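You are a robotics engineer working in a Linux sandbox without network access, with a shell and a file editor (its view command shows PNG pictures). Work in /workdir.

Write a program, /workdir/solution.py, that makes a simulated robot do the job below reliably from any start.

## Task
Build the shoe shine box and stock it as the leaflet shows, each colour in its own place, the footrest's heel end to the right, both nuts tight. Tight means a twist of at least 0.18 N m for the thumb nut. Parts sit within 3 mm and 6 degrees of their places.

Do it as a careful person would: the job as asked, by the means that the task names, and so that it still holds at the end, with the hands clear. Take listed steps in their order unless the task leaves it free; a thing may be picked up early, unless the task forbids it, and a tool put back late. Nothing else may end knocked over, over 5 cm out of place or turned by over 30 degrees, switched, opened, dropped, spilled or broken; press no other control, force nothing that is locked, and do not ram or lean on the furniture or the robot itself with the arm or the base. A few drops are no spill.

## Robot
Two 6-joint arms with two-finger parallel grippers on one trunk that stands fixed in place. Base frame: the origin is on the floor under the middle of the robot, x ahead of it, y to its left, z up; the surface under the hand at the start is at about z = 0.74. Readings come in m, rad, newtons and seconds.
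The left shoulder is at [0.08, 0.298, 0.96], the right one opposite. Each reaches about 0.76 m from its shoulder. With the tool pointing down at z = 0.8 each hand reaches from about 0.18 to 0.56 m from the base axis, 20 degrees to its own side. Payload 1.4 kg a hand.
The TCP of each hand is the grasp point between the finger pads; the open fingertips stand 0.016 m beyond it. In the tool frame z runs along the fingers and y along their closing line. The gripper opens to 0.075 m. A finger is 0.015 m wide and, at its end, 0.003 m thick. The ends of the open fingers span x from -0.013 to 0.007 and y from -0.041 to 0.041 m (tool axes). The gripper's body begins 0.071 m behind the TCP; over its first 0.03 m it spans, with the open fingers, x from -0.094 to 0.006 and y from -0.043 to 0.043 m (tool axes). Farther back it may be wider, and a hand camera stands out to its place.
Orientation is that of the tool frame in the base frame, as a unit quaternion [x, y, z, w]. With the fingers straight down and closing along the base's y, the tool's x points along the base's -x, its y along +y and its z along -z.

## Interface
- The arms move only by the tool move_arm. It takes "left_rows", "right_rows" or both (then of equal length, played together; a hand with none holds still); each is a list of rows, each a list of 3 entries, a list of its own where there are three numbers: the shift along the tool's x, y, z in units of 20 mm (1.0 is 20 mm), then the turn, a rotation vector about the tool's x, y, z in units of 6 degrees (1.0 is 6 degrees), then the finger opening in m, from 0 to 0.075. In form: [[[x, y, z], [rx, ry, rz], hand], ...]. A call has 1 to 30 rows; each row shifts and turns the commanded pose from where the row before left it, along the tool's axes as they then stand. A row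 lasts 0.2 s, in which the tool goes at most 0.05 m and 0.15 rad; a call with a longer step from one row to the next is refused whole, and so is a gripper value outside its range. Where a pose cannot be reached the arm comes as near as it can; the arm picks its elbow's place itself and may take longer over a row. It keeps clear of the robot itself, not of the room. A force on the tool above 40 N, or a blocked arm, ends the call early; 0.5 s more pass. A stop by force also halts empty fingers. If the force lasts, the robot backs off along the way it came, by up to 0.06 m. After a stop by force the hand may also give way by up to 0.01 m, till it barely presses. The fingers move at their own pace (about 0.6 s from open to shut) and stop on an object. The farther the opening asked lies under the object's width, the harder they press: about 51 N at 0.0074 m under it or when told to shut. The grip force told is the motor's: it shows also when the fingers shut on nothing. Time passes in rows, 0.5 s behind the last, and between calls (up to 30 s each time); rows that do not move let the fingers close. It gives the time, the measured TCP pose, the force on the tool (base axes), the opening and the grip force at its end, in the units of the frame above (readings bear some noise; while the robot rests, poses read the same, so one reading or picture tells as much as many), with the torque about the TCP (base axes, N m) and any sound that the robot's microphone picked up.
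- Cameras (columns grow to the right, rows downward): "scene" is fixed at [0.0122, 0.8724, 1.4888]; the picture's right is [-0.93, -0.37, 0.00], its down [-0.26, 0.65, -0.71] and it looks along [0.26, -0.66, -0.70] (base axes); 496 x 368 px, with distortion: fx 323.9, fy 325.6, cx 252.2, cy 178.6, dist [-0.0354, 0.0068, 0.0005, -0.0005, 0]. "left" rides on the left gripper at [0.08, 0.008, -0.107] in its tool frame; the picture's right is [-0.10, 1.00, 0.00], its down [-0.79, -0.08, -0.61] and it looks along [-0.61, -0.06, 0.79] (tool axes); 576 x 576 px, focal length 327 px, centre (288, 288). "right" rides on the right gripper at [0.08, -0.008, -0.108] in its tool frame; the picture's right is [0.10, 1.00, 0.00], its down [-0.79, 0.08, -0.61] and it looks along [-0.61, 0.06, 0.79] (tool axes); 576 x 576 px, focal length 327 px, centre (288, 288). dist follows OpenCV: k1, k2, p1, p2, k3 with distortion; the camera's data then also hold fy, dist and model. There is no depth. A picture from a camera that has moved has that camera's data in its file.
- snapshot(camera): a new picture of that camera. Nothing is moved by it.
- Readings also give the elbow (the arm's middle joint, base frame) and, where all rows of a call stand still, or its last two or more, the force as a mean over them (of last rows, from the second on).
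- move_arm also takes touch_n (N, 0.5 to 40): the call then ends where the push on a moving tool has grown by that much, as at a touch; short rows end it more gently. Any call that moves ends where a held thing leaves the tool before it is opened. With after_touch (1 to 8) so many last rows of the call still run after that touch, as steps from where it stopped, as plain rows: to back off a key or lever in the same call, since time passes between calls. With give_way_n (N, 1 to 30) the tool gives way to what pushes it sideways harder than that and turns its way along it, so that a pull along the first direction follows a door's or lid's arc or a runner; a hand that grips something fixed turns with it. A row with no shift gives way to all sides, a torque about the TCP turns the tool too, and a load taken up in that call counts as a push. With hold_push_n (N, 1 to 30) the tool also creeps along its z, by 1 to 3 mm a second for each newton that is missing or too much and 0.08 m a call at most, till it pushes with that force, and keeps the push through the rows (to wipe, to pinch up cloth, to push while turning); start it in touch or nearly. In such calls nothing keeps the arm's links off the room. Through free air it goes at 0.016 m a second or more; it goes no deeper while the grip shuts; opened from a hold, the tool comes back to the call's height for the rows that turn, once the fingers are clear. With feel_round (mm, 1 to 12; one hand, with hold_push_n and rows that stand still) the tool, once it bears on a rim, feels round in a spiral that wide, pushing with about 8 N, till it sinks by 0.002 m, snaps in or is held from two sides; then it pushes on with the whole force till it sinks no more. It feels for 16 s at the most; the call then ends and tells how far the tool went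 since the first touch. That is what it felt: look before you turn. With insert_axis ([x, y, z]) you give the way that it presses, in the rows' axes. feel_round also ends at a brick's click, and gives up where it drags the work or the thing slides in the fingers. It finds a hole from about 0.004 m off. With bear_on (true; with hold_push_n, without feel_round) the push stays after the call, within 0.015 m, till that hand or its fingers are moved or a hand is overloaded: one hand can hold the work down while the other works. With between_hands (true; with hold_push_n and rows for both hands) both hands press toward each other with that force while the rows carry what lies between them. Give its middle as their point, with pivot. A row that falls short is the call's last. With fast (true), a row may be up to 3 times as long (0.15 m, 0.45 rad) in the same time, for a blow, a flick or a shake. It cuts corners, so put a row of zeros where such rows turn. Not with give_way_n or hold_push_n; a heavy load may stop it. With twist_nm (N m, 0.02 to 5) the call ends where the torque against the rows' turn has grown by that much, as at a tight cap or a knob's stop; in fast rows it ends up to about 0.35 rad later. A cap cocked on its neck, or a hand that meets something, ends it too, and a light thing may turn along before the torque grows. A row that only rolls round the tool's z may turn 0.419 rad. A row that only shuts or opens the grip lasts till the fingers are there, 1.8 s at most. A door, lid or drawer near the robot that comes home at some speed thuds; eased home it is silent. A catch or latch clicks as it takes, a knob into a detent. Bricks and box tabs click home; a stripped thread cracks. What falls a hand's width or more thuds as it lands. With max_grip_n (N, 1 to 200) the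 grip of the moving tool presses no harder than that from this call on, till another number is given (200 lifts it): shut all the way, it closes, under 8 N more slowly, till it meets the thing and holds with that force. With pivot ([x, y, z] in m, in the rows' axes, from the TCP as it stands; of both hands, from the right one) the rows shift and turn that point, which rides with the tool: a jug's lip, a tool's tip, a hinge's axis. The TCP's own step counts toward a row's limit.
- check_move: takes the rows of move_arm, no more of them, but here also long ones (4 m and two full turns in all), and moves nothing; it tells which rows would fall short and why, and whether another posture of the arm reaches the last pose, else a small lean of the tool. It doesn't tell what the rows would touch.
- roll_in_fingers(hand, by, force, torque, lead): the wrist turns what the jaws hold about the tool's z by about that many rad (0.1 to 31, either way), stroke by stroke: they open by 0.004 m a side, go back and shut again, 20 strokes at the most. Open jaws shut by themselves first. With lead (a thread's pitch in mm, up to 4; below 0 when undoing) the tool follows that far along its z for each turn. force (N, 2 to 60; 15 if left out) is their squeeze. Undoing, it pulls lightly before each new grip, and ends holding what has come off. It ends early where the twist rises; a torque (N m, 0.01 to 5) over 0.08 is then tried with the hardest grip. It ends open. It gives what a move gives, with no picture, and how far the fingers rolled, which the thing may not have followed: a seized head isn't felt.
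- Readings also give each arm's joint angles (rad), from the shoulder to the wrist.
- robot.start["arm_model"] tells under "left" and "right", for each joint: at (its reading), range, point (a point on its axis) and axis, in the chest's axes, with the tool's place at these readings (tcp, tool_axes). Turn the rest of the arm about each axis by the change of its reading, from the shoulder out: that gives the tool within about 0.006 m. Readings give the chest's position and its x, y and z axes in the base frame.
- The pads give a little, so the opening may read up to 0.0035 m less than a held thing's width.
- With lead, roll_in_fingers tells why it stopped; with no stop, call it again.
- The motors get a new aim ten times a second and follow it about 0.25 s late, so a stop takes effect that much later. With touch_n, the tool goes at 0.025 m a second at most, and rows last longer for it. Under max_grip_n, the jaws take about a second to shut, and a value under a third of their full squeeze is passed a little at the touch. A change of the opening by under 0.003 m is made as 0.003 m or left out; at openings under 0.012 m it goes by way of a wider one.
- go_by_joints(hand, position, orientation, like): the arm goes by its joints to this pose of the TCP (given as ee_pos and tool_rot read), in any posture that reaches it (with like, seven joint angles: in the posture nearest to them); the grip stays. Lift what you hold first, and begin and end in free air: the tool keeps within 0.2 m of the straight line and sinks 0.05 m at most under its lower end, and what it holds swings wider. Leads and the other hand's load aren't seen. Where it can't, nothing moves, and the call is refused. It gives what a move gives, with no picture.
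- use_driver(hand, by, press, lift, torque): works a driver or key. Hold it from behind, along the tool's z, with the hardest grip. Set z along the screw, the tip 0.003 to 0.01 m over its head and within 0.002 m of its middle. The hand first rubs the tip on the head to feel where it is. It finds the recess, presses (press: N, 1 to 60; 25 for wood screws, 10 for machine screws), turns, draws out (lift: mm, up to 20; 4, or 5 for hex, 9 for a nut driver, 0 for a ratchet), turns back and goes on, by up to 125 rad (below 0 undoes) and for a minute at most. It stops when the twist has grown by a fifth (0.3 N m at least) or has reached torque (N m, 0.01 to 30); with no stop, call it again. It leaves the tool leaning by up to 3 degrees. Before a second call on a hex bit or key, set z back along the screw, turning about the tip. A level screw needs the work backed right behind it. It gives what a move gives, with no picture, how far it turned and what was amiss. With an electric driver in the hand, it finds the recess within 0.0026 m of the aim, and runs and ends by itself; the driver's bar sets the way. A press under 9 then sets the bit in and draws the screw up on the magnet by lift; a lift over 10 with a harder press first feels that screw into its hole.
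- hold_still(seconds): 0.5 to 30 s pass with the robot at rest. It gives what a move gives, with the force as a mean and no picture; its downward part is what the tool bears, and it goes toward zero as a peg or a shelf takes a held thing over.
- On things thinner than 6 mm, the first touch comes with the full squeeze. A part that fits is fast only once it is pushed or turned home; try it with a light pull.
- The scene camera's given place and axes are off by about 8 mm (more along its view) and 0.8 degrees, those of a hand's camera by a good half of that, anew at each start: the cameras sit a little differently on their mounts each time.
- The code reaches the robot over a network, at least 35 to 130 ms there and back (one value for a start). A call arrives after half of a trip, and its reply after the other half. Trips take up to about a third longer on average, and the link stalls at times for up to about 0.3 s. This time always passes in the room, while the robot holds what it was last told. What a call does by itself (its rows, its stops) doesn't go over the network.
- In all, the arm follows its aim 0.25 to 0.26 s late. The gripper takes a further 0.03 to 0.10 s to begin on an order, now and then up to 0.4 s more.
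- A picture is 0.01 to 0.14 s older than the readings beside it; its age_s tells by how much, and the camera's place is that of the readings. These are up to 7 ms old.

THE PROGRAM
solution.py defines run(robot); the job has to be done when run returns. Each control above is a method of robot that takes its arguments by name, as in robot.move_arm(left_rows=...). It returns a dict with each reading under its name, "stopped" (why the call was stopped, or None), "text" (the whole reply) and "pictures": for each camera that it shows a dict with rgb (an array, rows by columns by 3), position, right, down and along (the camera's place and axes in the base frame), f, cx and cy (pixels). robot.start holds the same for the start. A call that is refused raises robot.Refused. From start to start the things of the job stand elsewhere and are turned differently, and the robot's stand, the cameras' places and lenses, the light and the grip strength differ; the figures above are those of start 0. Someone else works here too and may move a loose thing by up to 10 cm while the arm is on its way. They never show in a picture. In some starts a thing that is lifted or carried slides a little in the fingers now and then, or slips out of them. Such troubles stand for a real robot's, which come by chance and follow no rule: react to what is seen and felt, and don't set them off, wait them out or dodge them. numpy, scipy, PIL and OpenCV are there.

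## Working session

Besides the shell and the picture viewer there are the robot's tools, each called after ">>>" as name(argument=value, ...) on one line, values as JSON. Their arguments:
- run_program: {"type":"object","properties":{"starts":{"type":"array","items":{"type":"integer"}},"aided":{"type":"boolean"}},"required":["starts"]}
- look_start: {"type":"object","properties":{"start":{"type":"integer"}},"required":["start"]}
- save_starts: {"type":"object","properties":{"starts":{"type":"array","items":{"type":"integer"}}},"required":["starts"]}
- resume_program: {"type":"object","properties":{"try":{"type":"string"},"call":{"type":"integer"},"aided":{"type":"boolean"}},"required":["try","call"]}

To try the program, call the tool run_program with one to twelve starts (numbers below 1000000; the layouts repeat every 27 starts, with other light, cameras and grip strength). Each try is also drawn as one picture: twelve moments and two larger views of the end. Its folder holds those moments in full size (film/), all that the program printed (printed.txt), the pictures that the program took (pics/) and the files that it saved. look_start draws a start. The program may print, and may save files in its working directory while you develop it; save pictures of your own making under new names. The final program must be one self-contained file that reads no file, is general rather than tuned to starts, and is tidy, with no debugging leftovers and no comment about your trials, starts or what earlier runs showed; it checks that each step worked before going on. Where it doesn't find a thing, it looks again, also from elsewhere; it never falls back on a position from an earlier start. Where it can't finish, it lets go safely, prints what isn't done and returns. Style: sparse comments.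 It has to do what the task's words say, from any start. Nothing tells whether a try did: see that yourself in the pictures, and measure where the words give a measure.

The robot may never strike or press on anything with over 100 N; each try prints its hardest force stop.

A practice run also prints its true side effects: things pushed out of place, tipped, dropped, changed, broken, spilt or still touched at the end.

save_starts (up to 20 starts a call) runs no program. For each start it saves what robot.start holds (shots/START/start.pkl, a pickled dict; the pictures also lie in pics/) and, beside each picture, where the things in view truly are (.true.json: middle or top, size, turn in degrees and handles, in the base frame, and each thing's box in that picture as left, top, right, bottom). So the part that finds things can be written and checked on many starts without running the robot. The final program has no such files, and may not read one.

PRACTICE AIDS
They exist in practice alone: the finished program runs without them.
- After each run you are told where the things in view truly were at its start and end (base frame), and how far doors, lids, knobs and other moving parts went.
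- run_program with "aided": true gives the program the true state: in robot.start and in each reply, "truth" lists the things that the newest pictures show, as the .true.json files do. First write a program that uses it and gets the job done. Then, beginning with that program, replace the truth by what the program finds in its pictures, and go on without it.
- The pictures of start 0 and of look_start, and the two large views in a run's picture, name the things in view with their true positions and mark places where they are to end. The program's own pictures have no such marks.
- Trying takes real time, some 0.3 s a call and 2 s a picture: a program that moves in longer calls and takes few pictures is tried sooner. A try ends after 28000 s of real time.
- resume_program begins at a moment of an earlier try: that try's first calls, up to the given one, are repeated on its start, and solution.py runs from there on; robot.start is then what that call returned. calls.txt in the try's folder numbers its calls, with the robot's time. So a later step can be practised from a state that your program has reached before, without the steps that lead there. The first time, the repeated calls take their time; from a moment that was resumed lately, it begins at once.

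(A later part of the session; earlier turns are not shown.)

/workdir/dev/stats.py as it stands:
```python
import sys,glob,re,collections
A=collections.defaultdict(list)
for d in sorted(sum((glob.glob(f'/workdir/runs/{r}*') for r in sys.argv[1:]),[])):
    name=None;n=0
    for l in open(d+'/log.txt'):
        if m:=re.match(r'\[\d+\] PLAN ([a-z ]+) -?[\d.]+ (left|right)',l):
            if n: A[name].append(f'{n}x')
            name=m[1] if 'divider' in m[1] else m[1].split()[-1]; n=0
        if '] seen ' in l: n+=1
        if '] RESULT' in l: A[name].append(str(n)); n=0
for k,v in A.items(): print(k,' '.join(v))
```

>>> run_program(starts=[82,83,84,87,89,94,97,99,100,103,106,107])

```text
start 82: the program ran to its end; ended at 1646 s after 776 calls; force stops 0; side effects: none; picture: runs/031_start82/film.png
truly, at the start (base frame, m): shine box middle [0.479, 0.06, 0.76], turned -105.0 degrees; long divider middle [0.484, 0.488, 0.761], turned 176.0 degrees; short divider middle [0.406, 0.449, 0.761], turned -94.0 degrees; upright middle [0.507, 0.391, 0.814], turned -94.0 degrees; short divider middle [0.556, 0.438, 0.761], turned -94.0 degrees; upright middle [0.575, 0.41, 0.812], turned -94.0 degrees; footrest middle [0.472, 0.314, 0.767], turned -4.0 degrees; cream jar middle [0.344, -0.312, 0.767], turned -134.0 degrees; cream jar middle [0.273, -0.168, 0.767], turned 38.0 degrees; cream jar middle [0.339, -0.382, 0.767], turned -84.0 degrees; cream jar middle [0.349, -0.243, 0.767], turned -59.0 degrees; dauber middle [0.276, -0.323, 0.785], turned 86.0 degrees; dauber middle [0.348, -0.148, 0.783], turned -17.0 degrees; shine brush middle [0.435, -0.284, 0.768], turned -4.0 degrees; shine brush middle [0.429, -0.372, 0.768], turned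 -4.0 degrees; shine brush middle [0.441, -0.196, 0.768], turned -4.0 degrees
truly, at the end (base frame, m): shine box middle [0.389, 0.048, 0.76], turned -94.0 degrees; short divider middle [0.416, 0.002, 0.765], turned -94.0 degrees; upright middle [0.379, -0.104, 0.819], turned -95.0 degrees; short divider middle [0.422, 0.091, 0.765], turned 86.0 degrees; upright middle [0.399, 0.201, 0.819], turned -95.0 degrees; footrest middle [0.39, 0.049, 0.875], turned -93.0 degrees; cream jar middle [0.331, 0.128, 0.785], turned 16.0 degrees; cream jar middle [0.329, 0.078, 0.785], turned -81.0 degrees; cream jar middle [0.325, 0.028, 0.785], turned -144.0 degrees; cream jar middle [0.323, -0.022, 0.785], turned 31.0 degrees; dauber middle [0.335, 0.172, 0.791], turned -153.0 degrees; dauber middle [0.319, -0.067, 0.791], turned -77.0 degrees; shine brush middle [0.394, 0.137, 0.773], turned 87.0 degrees; shine brush middle [0.389, 0.049, 0.773], turned 86.0 degrees; shine brush middle [0.383, -0.04, 0.773], turned 86.0 degrees; lace box middle [0.455, 0.133, 0.781], turned 87.0 degrees
The box is built and stocked, and both nuts are tight.
776 calls 3874s

start 83: the program ran to its end; ended at 1627 s after 752 calls; force stops 0; side effects: none; picture: runs/031_start83/film.png
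truly, at the start (base frame, m): shine box middle [0.516, 0.12, 0.76], turned 170.0 degrees; long divider middle [0.537, 0.518, 0.761], turned -177.0 degrees; short divider middle [0.464, 0.469, 0.761], turned -87.0 degrees; upright middle [0.572, 0.425, 0.814], turned -87.0 degrees; short divider middle [0.614, 0.477, 0.761], turned -87.0 degrees; upright middle [0.657, 0.43, 0.814], turned -87.0 degrees; footrest middle [0.547, 0.343, 0.767], turned 3.0 degrees; cream jar middle [0.44, -0.305, 0.767], turned -133.0 degrees; cream jar middle [0.447, -0.165, 0.767], turned -108.0 degrees; cream jar middle [0.436, -0.375, 0.767], turned -83.0 degrees; cream jar middle [0.443, -0.235, 0.767], turned -58.0 degrees; dauber middle [0.372, -0.316, 0.785], turned 87.0 degrees; dauber middle [0.384, -0.12, 0.779], turned -102.0 degrees; shine brush middle [0.53, -0.275, 0.768], turned -3.0 degrees; shine brush middle [0.526, -0.362, 0.768], turned -3.0 degrees; shine brush middle [0.541, -0.16, 0.768], turned -3.0 degrees
truly, at the end (base frame, m): shine box middle [0.426, 0.066, 0.76], turned -93.0 degrees; long divider middle [0.456, 0.065, 0.765], turned 87.0 degrees; short divider middle [0.454, 0.02, 0.765], turned -93.0 degrees; upright middle [0.419, -0.086, 0.819], turned -94.0 degrees; short divider middle [0.459, 0.109, 0.765], turned -93.0 degrees; upright middle [0.434, 0.219, 0.819], turned -94.0 degrees; footrest middle [0.426, 0.067, 0.875], turned -93.0 degrees; cream jar middle [0.367, 0.145, 0.785], turned -106.0 degrees; cream jar middle [0.366, 0.095, 0.785], turned -171.0 degrees; cream jar middle [0.363, 0.045, 0.785], turned -146.0 degrees; cream jar middle [0.36, -0.005, 0.785], turned -121.0 degrees; dauber middle [0.37, 0.188, 0.791], turned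 99.0 degrees; dauber middle [0.358, -0.049, 0.791], turned -75.0 degrees; shine brush middle [0.431, 0.154, 0.773], turned 87.0 degrees; shine brush middle [0.426, 0.066, 0.773], turned 87.0 degrees; shine brush middle [0.422, -0.023, 0.773], turned 87.0 degrees
The box is built and stocked, and both nuts are tight.
752 calls 3884s

start 84: the program ran to its end; ended at 1533 s after 724 calls; force stops 0; side effects: none; picture: runs/031_start84/film.png
truly, at the start (base frame, m): shine box middle [0.508, -0.094, 0.76], turned -95.0 degrees; long divider middle [0.517, 0.359, 0.761], turned 178.0 degrees; short divider middle [0.44, 0.317, 0.761], turned -92.0 degrees; upright middle [0.555, 0.285, 0.812], turned 97.0 degrees; short divider middle [0.59, 0.311, 0.761], turned -92.0 degrees; upright middle [0.628, 0.259, 0.814], turned -92.0 degrees; footrest middle [0.51, 0.184, 0.767], turned -2.0 degrees; cream jar middle [0.337, -0.436, 0.767], turned -139.0 degrees; cream jar middle [0.358, -0.298, 0.767], turned -114.0 degrees; cream jar middle [0.326, -0.506, 0.767], turned -89.0 degrees; cream jar middle [0.267, -0.383, 0.767], turned 122.0 degrees; dauber middle [0.268, -0.441, 0.785], turned 81.0 degrees; dauber middle [0.275, -0.294, 0.783], turned -97.0 degrees; shine brush middle [0.43, -0.415, 0.768], turned -9.0 degrees; shine brush middle [0.417, -0.502, 0.768], turned -9.0 degrees; shine brush middle [0.443, -0.328, 0.768], turned -9.0 degrees
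truly, at the end (base frame, m): shine box middle [0.378, -0.036, 0.76], turned -90.0 degrees; long divider middle [0.408, -0.036, 0.765], turned 90.0 degrees; short divider middle [0.408, -0.081, 0.765], turned -90.0 degrees; upright middle [0.379, 0.117, 0.819], turned -91.0 degrees; short divider middle [0.408, 0.008, 0.765], turned -90.0 degrees; upright middle [0.378, -0.189, 0.819], turned -91.0 degrees; footrest middle [0.378, -0.036, 0.875], turned -90.0 degrees; cream jar middle [0.315, 0.039, 0.785], turned -163.0 degrees; cream jar middle [0.316, -0.01, 0.785], turned -168.0 degrees; cream jar middle [0.315, -0.06, 0.785], turned -144.0 degrees; cream jar middle [0.316, -0.11, 0.785], turned 158.0 degrees; dauber middle [0.315, 0.083, 0.791], turned 56.0 degrees; dauber middle [0.314, -0.155, 0.791], turned -121.0 degrees; shine brush middle [0.378, 0.053, 0.773], turned 90.0 degrees; shine brush middle [0.378, -0.036, 0.773], turned 90.0 degrees; shine brush middle [0.378, -0.125, 0.773], turned 90.0 degrees
The box is built and stocked, and both nuts are tight.
724 calls 3742s

start 87: the program ran to its end; ended at 1572 s after 723 calls; force stops 0; side effects: none; picture: runs/031_start87/film.png
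truly, at the start (base frame, m): shine box middle [0.465, -0.005, 0.76], turned -78.0 degrees; long divider middle [0.334, 0.414, 0.761], turned -167.0 degrees; short divider middle [0.271, 0.354, 0.761], turned -77.0 degrees; upright middle [0.385, 0.329, 0.814], turned -77.0 degrees; short divider middle [0.417, 0.388, 0.761], turned -77.0 degrees; upright middle [0.468, 0.348, 0.814], turned -77.0 degrees; footrest middle [0.374, 0.244, 0.767], turned 13.0 degrees; cream jar middle [0.445, -0.379, 0.767], turned -117.0 degrees; cream jar middle [0.339, -0.262, 0.767], turned -3.0 degrees; cream jar middle [0.461, -0.447, 0.767], turned -67.0 degrees; cream jar middle [0.416, -0.29, 0.767], turned -152.0 degrees; dauber middle [0.384, -0.409, 0.785], turned 103.0 degrees; dauber middle [0.377, -0.354, 0.783], turned -108.0 degrees; shine brush middle [0.511, -0.321, 0.768], turned 123.0 degrees; shine brush middle [0.544, -0.41, 0.768], turned 13.0 degrees; shine brush middle [0.504, -0.239, 0.768], turned 13.0 degrees
truly, at the end (base frame, m): shine box middle [0.375, -0.005, 0.76], turned -89.0 degrees; long divider middle [0.405, -0.004, 0.765], turned 91.0 degrees; short divider middle [0.405, -0.049, 0.765], turned 91.0 degrees; upright middle [0.377, -0.158, 0.82], turned -90.0 degrees; short divider middle [0.405, 0.04, 0.765], turned -89.0 degrees; upright middle [0.373, 0.149, 0.82], turned -91.0 degrees; footrest middle [0.376, -0.005, 0.875], turned -89.0 degrees; cream jar middle [0.312, 0.07, 0.785], turned 170.0 degrees; cream jar middle [0.312, 0.02, 0.785], turned 74.0 degrees; cream jar middle [0.313, -0.03, 0.785], turned -140.0 degrees; cream jar middle [0.314, -0.08, 0.785], turned -87.0 degrees; dauber middle [0.312, 0.114, 0.791], turned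 1.0 degrees; dauber middle [0.314, -0.124, 0.791], turned 59.0 degrees; shine brush middle [0.374, 0.085, 0.773], turned -90.0 degrees; shine brush middle [0.376, -0.004, 0.773], turned 90.0 degrees; shine brush middle [0.376, -0.093, 0.773], turned 91.0 degrees
The box is built and stocked, and both nuts are tight.
723 calls 3671s

start 89: the program ran to its end; ended at 2638 s after 1178 calls; force stops 0; side effects: none; picture: runs/031_start89/film.png
truly, at the start (base frame, m): shine box middle [0.481, 0.002, 0.76], turned -8.0 degrees; long divider middle [0.584, 0.408, 0.761], turned 172.0 degrees; short divider middle [0.504, 0.374, 0.761], turned -98.0 degrees; upright middle [0.601, 0.31, 0.814], turned -98.0 degrees; short divider middle [0.652, 0.353, 0.761], turned -98.0 degrees; upright middle [0.685, 0.298, 0.814], turned -98.0 degrees; footrest middle [0.56, 0.235, 0.767], turned -8.0 degrees; cream jar middle [0.349, -0.383, 0.767], turned -142.0 degrees; cream jar middle [0.379, -0.247, 0.767], turned -117.0 degrees; cream jar middle [0.335, -0.452, 0.767], turned -92.0 degrees; cream jar middle [0.35, -0.312, 0.767], turned 128.0 degrees; dauber middle [0.281, -0.384, 0.785], turned 78.0 degrees; dauber middle [0.304, -0.245, 0.783], turned -147.0 degrees; shine brush middle [0.444, -0.368, 0.768], turned -12.0 degrees; shine brush middle [0.425, -0.454, 0.768], turned -12.0 degrees; shine brush middle [0.463, -0.282, 0.768], turned -12.0 degrees
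truly, at the end (base frame, m): shine box middle [0.396, -0.019, 0.76], turned -92.0 degrees; long divider middle [0.426, -0.02, 0.765], turned -92.0 degrees; short divider middle [0.425, -0.064, 0.765], turned -92.0 degrees; upright middle [0.391, -0.172, 0.819], turned -93.0 degrees; short divider middle [0.428, 0.025, 0.765], turned -92.0 degrees; upright middle [0.401, 0.134, 0.819], turned -93.0 degrees; footrest middle [0.396, -0.019, 0.875], turned -91.0 degrees; cream jar middle [0.336, 0.059, 0.785], turned -164.0 degrees; cream jar middle [0.335, 0.009, 0.785], turned -169.0 degrees; cream jar middle [0.332, -0.042, 0.785], turned -144.0 degrees; cream jar middle [0.331, -0.092, 0.785], turned 76.0 degrees; dauber middle [0.337, 0.103, 0.791], turned -34.0 degrees; dauber middle [0.329, -0.136, 0.791], turned -168.0 degrees; shine brush middle [0.399, 0.071, 0.773], turned 89.0 degrees; shine brush middle [0.396, -0.019, 0.773], turned 88.0 degrees; shine brush middle [0.393, -0.107, 0.773], turned 88.0 degrees
The box is built and stocked, and both nuts are tight.
1178 calls 5782s

start 94: the program ran to its end; ended at 863 s after 404 calls; force stops 0; side effects: none; picture: runs/031_start94/film.png
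truly, at the start (base frame, m): shine box middle [0.464, -0.005, 0.76], turned -91.0 degrees; long divider middle [0.334, 0.413, 0.761], turned -171.0 degrees; short divider middle [0.267, 0.358, 0.761], turned -81.0 degrees; upright middle [0.378, 0.324, 0.814], turned -81.0 degrees; short divider middle [0.415, 0.38, 0.761], turned -81.0 degrees; upright middle [0.462, 0.336, 0.814], turned -81.0 degrees; footrest middle [0.36, 0.24, 0.767], turned 9.0 degrees; cream jar middle [0.355, -0.391, 0.767], turned -125.0 degrees; cream jar middle [0.307, -0.243, 0.767], turned -18.0 degrees; cream jar middle [0.361, -0.46, 0.767], turned -75.0 degrees; cream jar middle [0.348, -0.321, 0.767], turned -50.0 degrees; dauber middle [0.289, -0.412, 0.785], turned 95.0 degrees; dauber middle [0.287, -0.348, 0.783], turned 166.0 degrees; shine brush middle [0.44, -0.348, 0.768], turned 5.0 degrees; shine brush middle [0.448, -0.435, 0.768], turned 5.0 degrees; shine brush middle [0.432, -0.26, 0.768], turned 5.0 degrees
truly, at the end (base frame, m): shine box middle [0.393, -0.012, 0.76], turned -91.0 degrees; long divider middle [0.423, -0.013, 0.765], turned 89.0 degrees; short divider middle [0.267, 0.358, 0.761], turned -82.0 degrees; upright middle [0.288, 0.324, 0.764], turned 164.0 degrees; short divider middle [0.421, -0.057, 0.765], turned -91.0 degrees; footrest middle [0.36, 0.24, 0.767], turned 9.0 degrees; cream jar middle [0.355, -0.391, 0.767], turned -125.0 degrees; cream jar middle [0.307, -0.243, 0.767], turned -18.0 degrees; cream jar middle [0.361, -0.46, 0.767], turned -75.0 degrees; cream jar middle [0.348, -0.321, 0.767], turned -50.0 degrees; dauber middle [0.289, -0.412, 0.785], turned 95.0 degrees; dauber middle [0.287, -0.348, 0.783], turned 166.0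 degrees; shine brush middle [0.44, -0.348, 0.768], turned 5.0 degrees; shine brush middle [0.448, -0.435, 0.768], turned 5.0 degrees; shine brush middle [0.432, -0.26, 0.768], turned 5.0 degrees; lace box middle [0.691, -0.321, 0.772], turned -45.0 degrees
Stopped: fitting the short divider failed again and again.
Not done: short divider, black brush, brown brush, natural brush, blue carton, flask, green carton, black jar, brown jar, oxblood jar, neutral jar, black dauber, natural dauber, upright, upright, footrest, nut, nut.
404 calls 1600s

start 97: the program ran to its end; ended at 1548 s after 717 calls; force stops 0; side effects: none; picture: runs/031_start97/film.png
truly, at the start (base frame, m): shine box middle [0.504, 0.017, 0.76], turned -94.0 degrees; long divider middle [0.476, 0.451, 0.761], turned -180.0 degrees; short divider middle [0.401, 0.405, 0.761], turned -90.0 degrees; upright middle [0.507, 0.356, 0.814], turned -90.0 degrees; short divider middle [0.551, 0.407, 0.761], turned -90.0 degrees; upright middle [0.592, 0.357, 0.814], turned -90.0 degrees; footrest middle [0.477, 0.276, 0.767], turned 0.0 degrees; cream jar middle [0.379, -0.341, 0.767], turned -132.0 degrees; cream jar middle [0.36, -0.196, 0.767], turned 89.0 degrees; cream jar middle [0.376, -0.411, 0.767], turned -82.0 degrees; cream jar middle [0.382, -0.271, 0.767], turned -57.0 degrees; dauber middle [0.311, -0.353, 0.785], turned 88.0 degrees; dauber middle [0.315, -0.253, 0.785], turned 88.0 degrees; shine brush middle [0.469, -0.31, 0.768], turned -2.0 degrees; shine brush middle [0.466, -0.398, 0.768], turned -2.0 degrees; shine brush middle [0.473, -0.222, 0.768], turned -2.0 degrees
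truly, at the end (base frame, m): shine box middle [0.388, 0.022, 0.76], turned -90.0 degrees; short divider middle [0.418, -0.023, 0.765], turned -90.0 degrees; short divider middle [0.418, 0.067, 0.765], turned -90.0 degrees; upright middle [0.387, 0.175, 0.819], turned -91.0 degrees; footrest middle [0.389, 0.023, 0.875], turned -90.0 degrees; cream jar middle [0.325, 0.097, 0.785], turned -162.0 degrees; cream jar middle [0.326, 0.047, 0.785], turned 34.0 degrees; cream jar middle [0.326, -0.003, 0.785], turned -142.0 degrees; cream jar middle [0.326, -0.052, 0.785], turned -116.0 degrees; dauber middle [0.325, 0.141, 0.791], turned -121.0 degrees; shine brush middle [0.386, 0.11, 0.773], turned 93.0 degrees; shine brush middle [0.388, 0.022, 0.773], turned 90.0 degrees; shine brush middle [0.388, -0.068, 0.773], turned 90.0 degrees; lace box middle [0.447, 0.11, 0.781], turned 90.0 degrees; wipes box middle [0.448, -0.067, 0.781], turned 90.0 degrees; cleaner flask middle [0.449, 0.022, 0.79], turned 90.0 degrees
The box is built and stocked, and both nuts are tight.
717 calls 3659s

start 99: the program ran to its end; ended at 1904 s after 867 calls; force stops 0; side effects: none; picture: runs/031_start99/film.png
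truly, at the start (base frame, m): shine box middle [0.42, 0.033, 0.76], turned -175.0 degrees; long divider middle [0.437, 0.406, 0.761], turned 175.0 degrees; short divider middle [0.358, 0.368, 0.761], turned -95.0 degrees; upright middle [0.458, 0.309, 0.814], turned -95.0 degrees; short divider middle [0.508, 0.355, 0.761], turned -95.0 degrees; upright middle [0.593, 0.379, 0.812], turned 177.0 degrees; footrest middle [0.421, 0.232, 0.767], turned -5.0 degrees; cream jar middle [0.357, -0.419, 0.767], turned -130.0 degrees; cream jar middle [0.357, -0.279, 0.767], turned -105.0 degrees; cream jar middle [0.356, -0.489, 0.767], turned -80.0 degrees; cream jar middle [0.357, -0.349, 0.767], turned -55.0 degrees; dauber middle [0.29, -0.434, 0.785], turned 90.0 degrees; dauber middle [0.288, -0.283, 0.783], turned -24.0 degrees; shine brush middle [0.446, -0.385, 0.768], turned 0.0 degrees; shine brush middle [0.445, -0.473, 0.768], turned 0.0 degrees; shine brush middle [0.446, -0.297, 0.768], turned 0.0 degrees
truly, at the end (base frame, m): shine box middle [0.372, 0.004, 0.76], turned -89.0 degrees; long divider middle [0.402, 0.005, 0.765], turned 91.0 degrees; short divider middle [0.4, 0.049, 0.765], turned -89.0 degrees; upright middle [0.376, -0.149, 0.819], turned 90.0 degrees; short divider middle [0.403, -0.04, 0.765], turned -89.0 degrees; upright middle [0.368, 0.157, 0.819], turned 90.0 degrees; footrest middle [0.372, 0.005, 0.875], turned -88.0 degrees; cream jar middle [0.308, 0.077, 0.785], turned -127.0 degrees; cream jar middle [0.308, 0.028, 0.785], turned -166.0 degrees; cream jar middle [0.31, -0.022, 0.785], turned -16.0 degrees; cream jar middle [0.311, -0.073, 0.785], turned -59.0 degrees; dauber middle [0.306, 0.121, 0.791], turned 34.0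 degrees; dauber middle [0.312, -0.117, 0.791], turned -50.0 degrees; shine brush middle [0.369, 0.094, 0.773], turned 91.0 degrees; shine brush middle [0.372, 0.003, 0.773], turned 91.0 degrees; shine brush middle [0.375, -0.084, 0.773], turned 91.0 degrees
The box is built and stocked, and both nuts are tight.
867 calls 4231s

start 100: the program ran to its end; ended at 1759 s after 814 calls; force stops 0; side effects: none; picture: runs/031_start100/film.png
truly, at the start (base frame, m): shine box middle [0.419, -0.089, 0.76], turned 24.0 degrees; long divider middle [0.465, 0.359, 0.761], turned 173.0 degrees; short divider middle [0.386, 0.323, 0.761], turned -97.0 degrees; upright middle [0.446, 0.263, 0.812], turned -22.0 degrees; short divider middle [0.534, 0.306, 0.761], turned -97.0 degrees; upright middle [0.568, 0.251, 0.814], turned -97.0 degrees; footrest middle [0.444, 0.185, 0.767], turned -7.0 degrees; cream jar middle [0.322, -0.46, 0.767], turned -135.0 degrees; cream jar middle [0.299, -0.32, 0.767], turned -171.0 degrees; cream jar middle [0.316, -0.53, 0.767], turned -85.0 degrees; cream jar middle [0.328, -0.39, 0.767], turned -60.0 degrees; dauber middle [0.254, -0.469, 0.785], turned 85.0 degrees; dauber middle [0.262, -0.37, 0.785], turned 85.0 degrees; shine brush middle [0.425, -0.431, 0.768], turned -123.0 degrees; shine brush middle [0.406, -0.52, 0.768], turned -5.0 degrees; shine brush middle [0.421, -0.345, 0.768], turned -5.0 degrees
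truly, at the end (base frame, m): shine box middle [0.396, -0.067, 0.76], turned -87.0 degrees; long divider middle [0.425, -0.065, 0.765], turned 93.0 degrees; short divider middle [0.423, -0.021, 0.765], turned -87.0 degrees; upright middle [0.403, -0.219, 0.819], turned -88.0 degrees; short divider middle [0.428, -0.11, 0.765], turned -87.0 degrees; upright middle [0.388, 0.086, 0.819], turned -88.0 degrees; footrest middle [0.396, -0.066, 0.875], turned -87.0 degrees; cream jar middle [0.328, 0.005, 0.785], turned -156.0 degrees; cream jar middle [0.331, -0.045, 0.785], turned 110.0 degrees; cream jar middle [0.333, -0.095, 0.785], turned -136.0 degrees; cream jar middle [0.336, -0.144, 0.785], turned -111.0 degrees; dauber middle [0.327, 0.049, 0.791], turned 154.0 degrees; dauber middle [0.338, -0.189, 0.791], turned 154.0 degrees; shine brush middle [0.391, 0.022, 0.773], turned -87.0 degrees; shine brush middle [0.395, -0.067, 0.773], turned 93.0 degrees; shine brush middle [0.399, -0.155, 0.773], turned 93.0 degrees
The box is built and stocked, and both nuts are tight.
814 calls 4059s

start 103: the program ran to its end; ended at 1717 s after 789 calls; force stops 0; side effects: none; picture: runs/031_start103/film.png
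truly, at the start (base frame, m): shine box middle [0.398, 0.024, 0.76], turned 25.0 degrees; long divider middle [0.325, 0.429, 0.761], turned -171.0 degrees; short divider middle [0.258, 0.372, 0.761], turned -81.0 degrees; upright middle [0.343, 0.355, 0.812], turned 112.0 degrees; short divider middle [0.406, 0.396, 0.761], turned -81.0 degrees; upright middle [0.454, 0.353, 0.814], turned -81.0 degrees; footrest middle [0.353, 0.256, 0.767], turned 9.0 degrees; cream jar middle [0.395, -0.382, 0.767], turned -120.0 degrees; cream jar middle [0.328, -0.252, 0.767], turned -178.0 degrees; cream jar middle [0.407, -0.451, 0.767], turned -70.0 degrees; cream jar middle [0.384, -0.313, 0.767], turned -45.0 degrees; dauber middle [0.332, -0.408, 0.785], turned 100.0 degrees; dauber middle [0.553, -0.289, 0.783], turned -164.0 degrees; shine brush middle [0.477, -0.333, 0.768], turned 10.0 degrees; shine brush middle [0.492, -0.419, 0.768], turned 10.0 degrees; shine brush middle [0.463, -0.246, 0.768], turned 10.0 degrees
truly, at the end (base frame, m): shine box middle [0.38, -0.008, 0.76], turned -93.0 degrees; long divider middle [0.41, -0.01, 0.765], turned 87.0 degrees; short divider middle [0.413, 0.034, 0.765], turned 87.0 degrees; upright middle [0.388, 0.145, 0.82], turned 86.0 degrees; short divider middle [0.407, -0.055, 0.765], turned -93.0 degrees; upright middle [0.372, -0.161, 0.82], turned -94.0 degrees; footrest middle [0.38, -0.008, 0.875], turned -93.0 degrees; cream jar middle [0.322, 0.071, 0.785], turned -14.0 degrees; cream jar middle [0.319, 0.02, 0.785], turned -101.0 degrees; cream jar middle [0.316, -0.029, 0.785], turned -143.0 degrees; cream jar middle [0.313, -0.08, 0.785], turned 32.0 degrees; dauber middle [0.325, 0.114, 0.791], turned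 -63.0 degrees; dauber middle [0.311, -0.124, 0.791], turned 34.0 degrees; shine brush middle [0.386, 0.081, 0.773], turned 87.0 degrees; shine brush middle [0.38, -0.009, 0.773], turned 87.0 degrees; shine brush middle [0.376, -0.099, 0.773], turned 87.0 degrees
The box is built and stocked, and both nuts are tight.
789 calls 4027s

start 106: the program ran to its end; ended at 1724 s after 774 calls; force stops 0; side effects: none; picture: runs/031_start106/film.png
truly, at the start (base frame, m): shine box middle [0.48, -0.15, 0.76], turned 20.0 degrees; long divider middle [0.593, 0.269, 0.761], turned 162.0 degrees; short divider middle [0.507, 0.249, 0.761], turned -108.0 degrees; upright middle [0.592, 0.169, 0.814], turned -108.0 degrees; short divider middle [0.65, 0.203, 0.761], turned -108.0 degrees; upright middle [0.673, 0.143, 0.814], turned -108.0 degrees; footrest middle [0.557, 0.129, 0.767], turned -17.0 degrees; cream jar middle [0.316, -0.498, 0.767], turned -145.0 degrees; cream jar middle [0.353, -0.362, 0.767], turned -120.0 degrees; cream jar middle [0.298, -0.565, 0.767], turned -95.0 degrees; cream jar middle [0.256, -0.443, 0.767], turned -170.0 degrees; dauber middle [0.248, -0.495, 0.785], turned 75.0 degrees; dauber middle [0.29, -0.378, 0.783], turned 85.0 degrees; shine brush middle [0.411, -0.487, 0.768], turned -15.0 degrees; shine brush middle [0.389, -0.572, 0.768], turned -15.0 degrees; shine brush middle [0.456, -0.407, 0.768], turned 151.0 degrees
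truly, at the end (base frame, m): shine box middle [0.411, -0.105, 0.76], turned -88.0 degrees; long divider middle [0.441, -0.104, 0.765], turned 92.0 degrees; short divider middle [0.442, -0.149, 0.765], turned -88.0 degrees; upright middle [0.415, -0.258, 0.819], turned -90.0 degrees; short divider middle [0.439, -0.06, 0.765], turned -88.0 degrees; upright middle [0.406, 0.048, 0.819], turned -90.0 degrees; footrest middle [0.41, -0.106, 0.875], turned -88.0 degrees; cream jar middle [0.347, -0.031, 0.785], turned -157.0 degrees; cream jar middle [0.348, -0.081, 0.785], turned -162.0 degrees; cream jar middle [0.348, -0.131, 0.785], turned -167.0 degrees; cream jar middle [0.35, -0.181, 0.785], turned 88.0 degrees; dauber middle [0.345, 0.012, 0.791], turned -177.0 degrees; dauber middle [0.352, -0.225, 0.791], turned -47.0 degrees; shine brush middle [0.406, -0.017, 0.773], turned 91.0 degrees; shine brush middle [0.409, -0.106, 0.773], turned 91.0 degrees; shine brush middle [0.412, -0.194, 0.773], turned 92.0 degrees
The box is built and stocked, and both nuts are tight.
774 calls 4032s

start 107: the program ran to its end; ended at 1551 s after 740 calls; force stops 0; side effects: none; picture: runs/031_start107/film.png
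truly, at the start (base frame, m): shine box middle [0.47, -0.138, 0.76], turned 80.0 degrees; long divider middle [0.536, 0.306, 0.761], turned 175.0 degrees; short divider middle [0.458, 0.267, 0.761], turned -95.0 degrees; upright middle [0.559, 0.209, 0.814], turned -95.0 degrees; short divider middle [0.608, 0.255, 0.761], turned -95.0 degrees; upright middle [0.643, 0.202, 0.814], turned -95.0 degrees; footrest middle [0.523, 0.132, 0.767], turned -5.0 degrees; cream jar middle [0.384, -0.492, 0.767], turned -136.0 degrees; cream jar middle [0.398, -0.353, 0.767], turned -111.0 degrees; cream jar middle [0.376, -0.562, 0.767], turned -86.0 degrees; cream jar middle [0.391, -0.423, 0.767], turned -61.0 degrees; dauber middle [0.315, -0.5, 0.785], turned 84.0 degrees; dauber middle [0.326, -0.401, 0.785], turned 84.0 degrees; shine brush middle [0.476, -0.467, 0.768], turned -6.0 degrees; shine brush middle [0.467, -0.554, 0.768], turned -6.0 degrees; shine brush middle [0.485, -0.379, 0.768], turned -6.0 degrees
truly, at the end (base frame, m): shine box middle [0.385, -0.088, 0.76], turned -95.0 degrees; long divider middle [0.414, -0.091, 0.765], turned 85.0 degrees; short divider middle [0.411, -0.136, 0.765], turned -95.0 degrees; upright middle [0.372, -0.24, 0.82], turned -96.0 degrees; short divider middle [0.418, -0.046, 0.765], turned -95.0 degrees; upright middle [0.397, 0.064, 0.82], turned -96.0 degrees; footrest middle [0.384, -0.087, 0.875], turned -95.0 degrees; cream jar middle [0.329, -0.008, 0.785], turned -76.0 degrees; cream jar middle [0.325, -0.058, 0.785], turned -50.0 degrees; cream jar middle [0.32, -0.108, 0.785], turned -26.0 degrees; cream jar middle [0.317, -0.157, 0.785], turned -151.0 degrees; dauber middle [0.332, 0.036, 0.791], turned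 -95.0 degrees; dauber middle [0.311, -0.202, 0.791], turned -156.0 degrees; shine brush middle [0.391, 0.0, 0.773], turned 84.0 degrees; shine brush middle [0.383, -0.086, 0.773], turned 84.0 degrees; shine brush middle [0.377, -0.177, 0.773], turned 85.0 degrees
The box is built and stocked, and both nuts are tight.
740 calls 3678s
```

```bash
cd /workdir; for s in 82 83 84 87 89 94 97 99 100 103 106 107; do echo == $s; grep -E "TROUBLE|PUSH|pushed|said|RESULT.*False|Trace" runs/031_start$s/log.txt | grep -v "torque grew" | cut -c1-140 | awk '{k=$2$3$4$5$6$7$8$9$10$11; if(k!=p)print; p=k}' | head -16; done; python3 dev/stats.py 031 | sed 's/ 1\b//g'; grep -E "PLAN|gripped|in hand|low|tried|down|seen|REFIT|RESULT|TROUBLE|saved seek" runs/031_start94/log.txt | cut -c1-150 | sed -n 8,50p
```

```text
== 82
[498] TROUBLE fitting the upright the upright was missed
== 83
== 84
== 87
[377] TROUBLE fitting the neutral jar the neutral jar is not where it was
== 89
[153] TROUBLE fitting the long divider the long divider does not go in
[211] TROUBLE fitting the long divider the box had moved
[261] TROUBLE fitting the short divider the box had moved
[447] TROUBLE fitting the blue carton the blue carton was missed
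[574] TROUBLE fitting the flask the box had moved
[879] TROUBLE fitting the upright the upright does not go in
[1101] TROUBLE fitting the nut the box had moved
== 94
[136] TROUBLE fitting the short divider the short divider was missed
== 97
[314]   said move_arm stopped in row 7 (right hand): the held thing left the tool; the commanded pose is now the measured one
[315] TROUBLE fitting the brown jar the right arm was stopped: stopped in row 7 (right hand): the held thing left the tool; the commanded po
== 99
[389]   said move_arm stopped in row 7 (right hand): the held thing left the tool; the commanded pose is now the measured one
[390] TROUBLE fitting the brown jar the right arm was stopped: stopped in row 7 (right hand): the held thing left the tool; the commanded po
[622] TROUBLE fitting the upright the box had moved
== 100
[85] TROUBLE fitting the long divider the long divider cannot be put in as it is held
[591]   said move_arm heard: thud | stopped in row 9 (left hand): the held thing left the tool; the commanded pose is now the measured one
[592] TROUBLE fitting the nut the left arm was stopped: stopped in row 9 (left hand): the held thing left the tool; the commanded pose is no
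== 103
== 106
[290] PUSH green carton right [ 666.  -566.3  806. ] [-15.6  74.9 -45.3   9.9 -41.5  27.1] [ -18.7   29.6    0.     0.    -0.  -493.6]
[297] pushed [ -3.8 -11.    0.2  -3.6  26.5 116.2]
== 107
long divider 1x 5x 2
short divider 2
brush 2
carton
flask
jar
dauber
upright 1x 2 5x
footrest
nut 2
[70] seen [ 0.  -0.   1.8  4.  14.5 -1.6]
[75] RESULT long divider [-0.1 -0.3 -0.2  7.4  1.6 -0.1]
[75] PLAN short divider 1.9 left [14.   0.  29.9] 5.0 7.0 (5, 0) False False
[79] gripped 4.0 53.6 [-1.   0.8  1.5  4.7 -0.5 -1.7]
[81] in hand [-1.1 -0.2  1.3 -1.1 -0.6 -4.1]
[88] low [ 2.2 -5.8 39.2  7.3 -7.1  0.3]
[99] tried [ 0.7 -1.3 29.2  0.4  4.9 -3.7] [-5.   4.2 -0.4]
[104] seen [  0.6  -4.8  28.9 -25.8  -7.4  -6.9]
[111] low [-3.6 -3.1 32.9 -1.9  1.2 -0.2]
[120] tried [ 2.2  1.5 27.9 -2.8 -1.  -2. ] [ 4.7 -4.1  0.4]
[123] down [-0.9 -0.6 -0.5 -0.8  4.3 -1.3] [ 2.6 -3.1  0.7]
[125] seen [-0.1 -0.8 -0.7 -3.2  3.4 -2.6]
[130] RESULT short divider [  1.3  -0.7  -0.8  -3.8 -38.4  -2.5]
[130] PLAN short divider 1.7 left [16.9  0.  22.8] 5.0 14.0 (5, 0) [540. 160. 740.] False
[133] gripped 20.8 0.1 [ -9.   -2.4  11.4 -13.2  43.1  -6.4]
[136] TROUBLE fitting the short divider the short divider was missed
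[148] saved seek148 699s cpu 35s
[148] PLAN short divider 1.9 left [-16.9   0.   29.8] 5.0 14.0 (0, 0) [540. 160. 740.] False
[151] gripped 17.4 0.1 [-4.8 -1.1  7.3  0.5 25.6 -5.4]
[154] TROUBLE fitting the short divider the short divider was missed
[166] saved seek166 760s cpu 40s
[166] PLAN short divider 1.9 left [-16.9   0.   29.8] 5.0 14.0 (0, 0) [540. 160. 740.] False
[169] gripped 17.0 0.4 [-4.1  0.1  7.6  0.6 13.8 -2.8]
[172] TROUBLE fitting the short divider the short divider was missed
[184] saved seek184 828s cpu 46s
[184] PLAN short divider 1.9 left [-16.9   0.   29.8] 5.0 14.0 (0, 0) [560. 180. 740.] False
[187] gripped 16.7 0.0 [-3.1  0.7  8.3  3.9 12.6 -2.2]
[190] TROUBLE fitting the short divider the short divider was missed
[201] saved seek201 892s cpu 51s
[201] PLAN short divider 1.9 left [-16.9   0.   29.8] 5.0 14.0 (0, 0) [540. 160. 740.] False
[204] gripped 17.4 0.0 [-2.5  0.2  8.5  0.3 10.5 -3.3]
[207] TROUBLE fitting the short divider the short divider was missed
[218] saved seek218 960s cpu 56s
[218] PLAN short divider 1.9 left [16.9  0.  29.8] 5.0 14.0 (0, 0) [540. 160. 740.] False
[221] gripped 17.0 0.0 [-2.6  0.6  8.6  0.9  4.1 -0.8]
[224] TROUBLE fitting the short divider the short divider was missed
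[235] saved seek235 1025s cpu 61s
[235] PLAN short divider 1.9 left [-16.9   0.   29.8] 5.0 14.0 (0, 0) [520. 140. 740.] False
[238] gripped 16.7 0.1 [-1.8  0.7  9.   1.   6.  -0.8]
[241] TROUBLE fitting the short divider the short divider was missed
[253] saved seek253 1085s cpu 66s
[253] PLAN short divider 1.9 left [-16.9   0.   29.8] 5.0 14.0 (0, 0) [560. 180. 740.] False
[256] gripped 16.7 0.1 [-2.2  0.9  8.9  3.6 10.5 -4.3]
```

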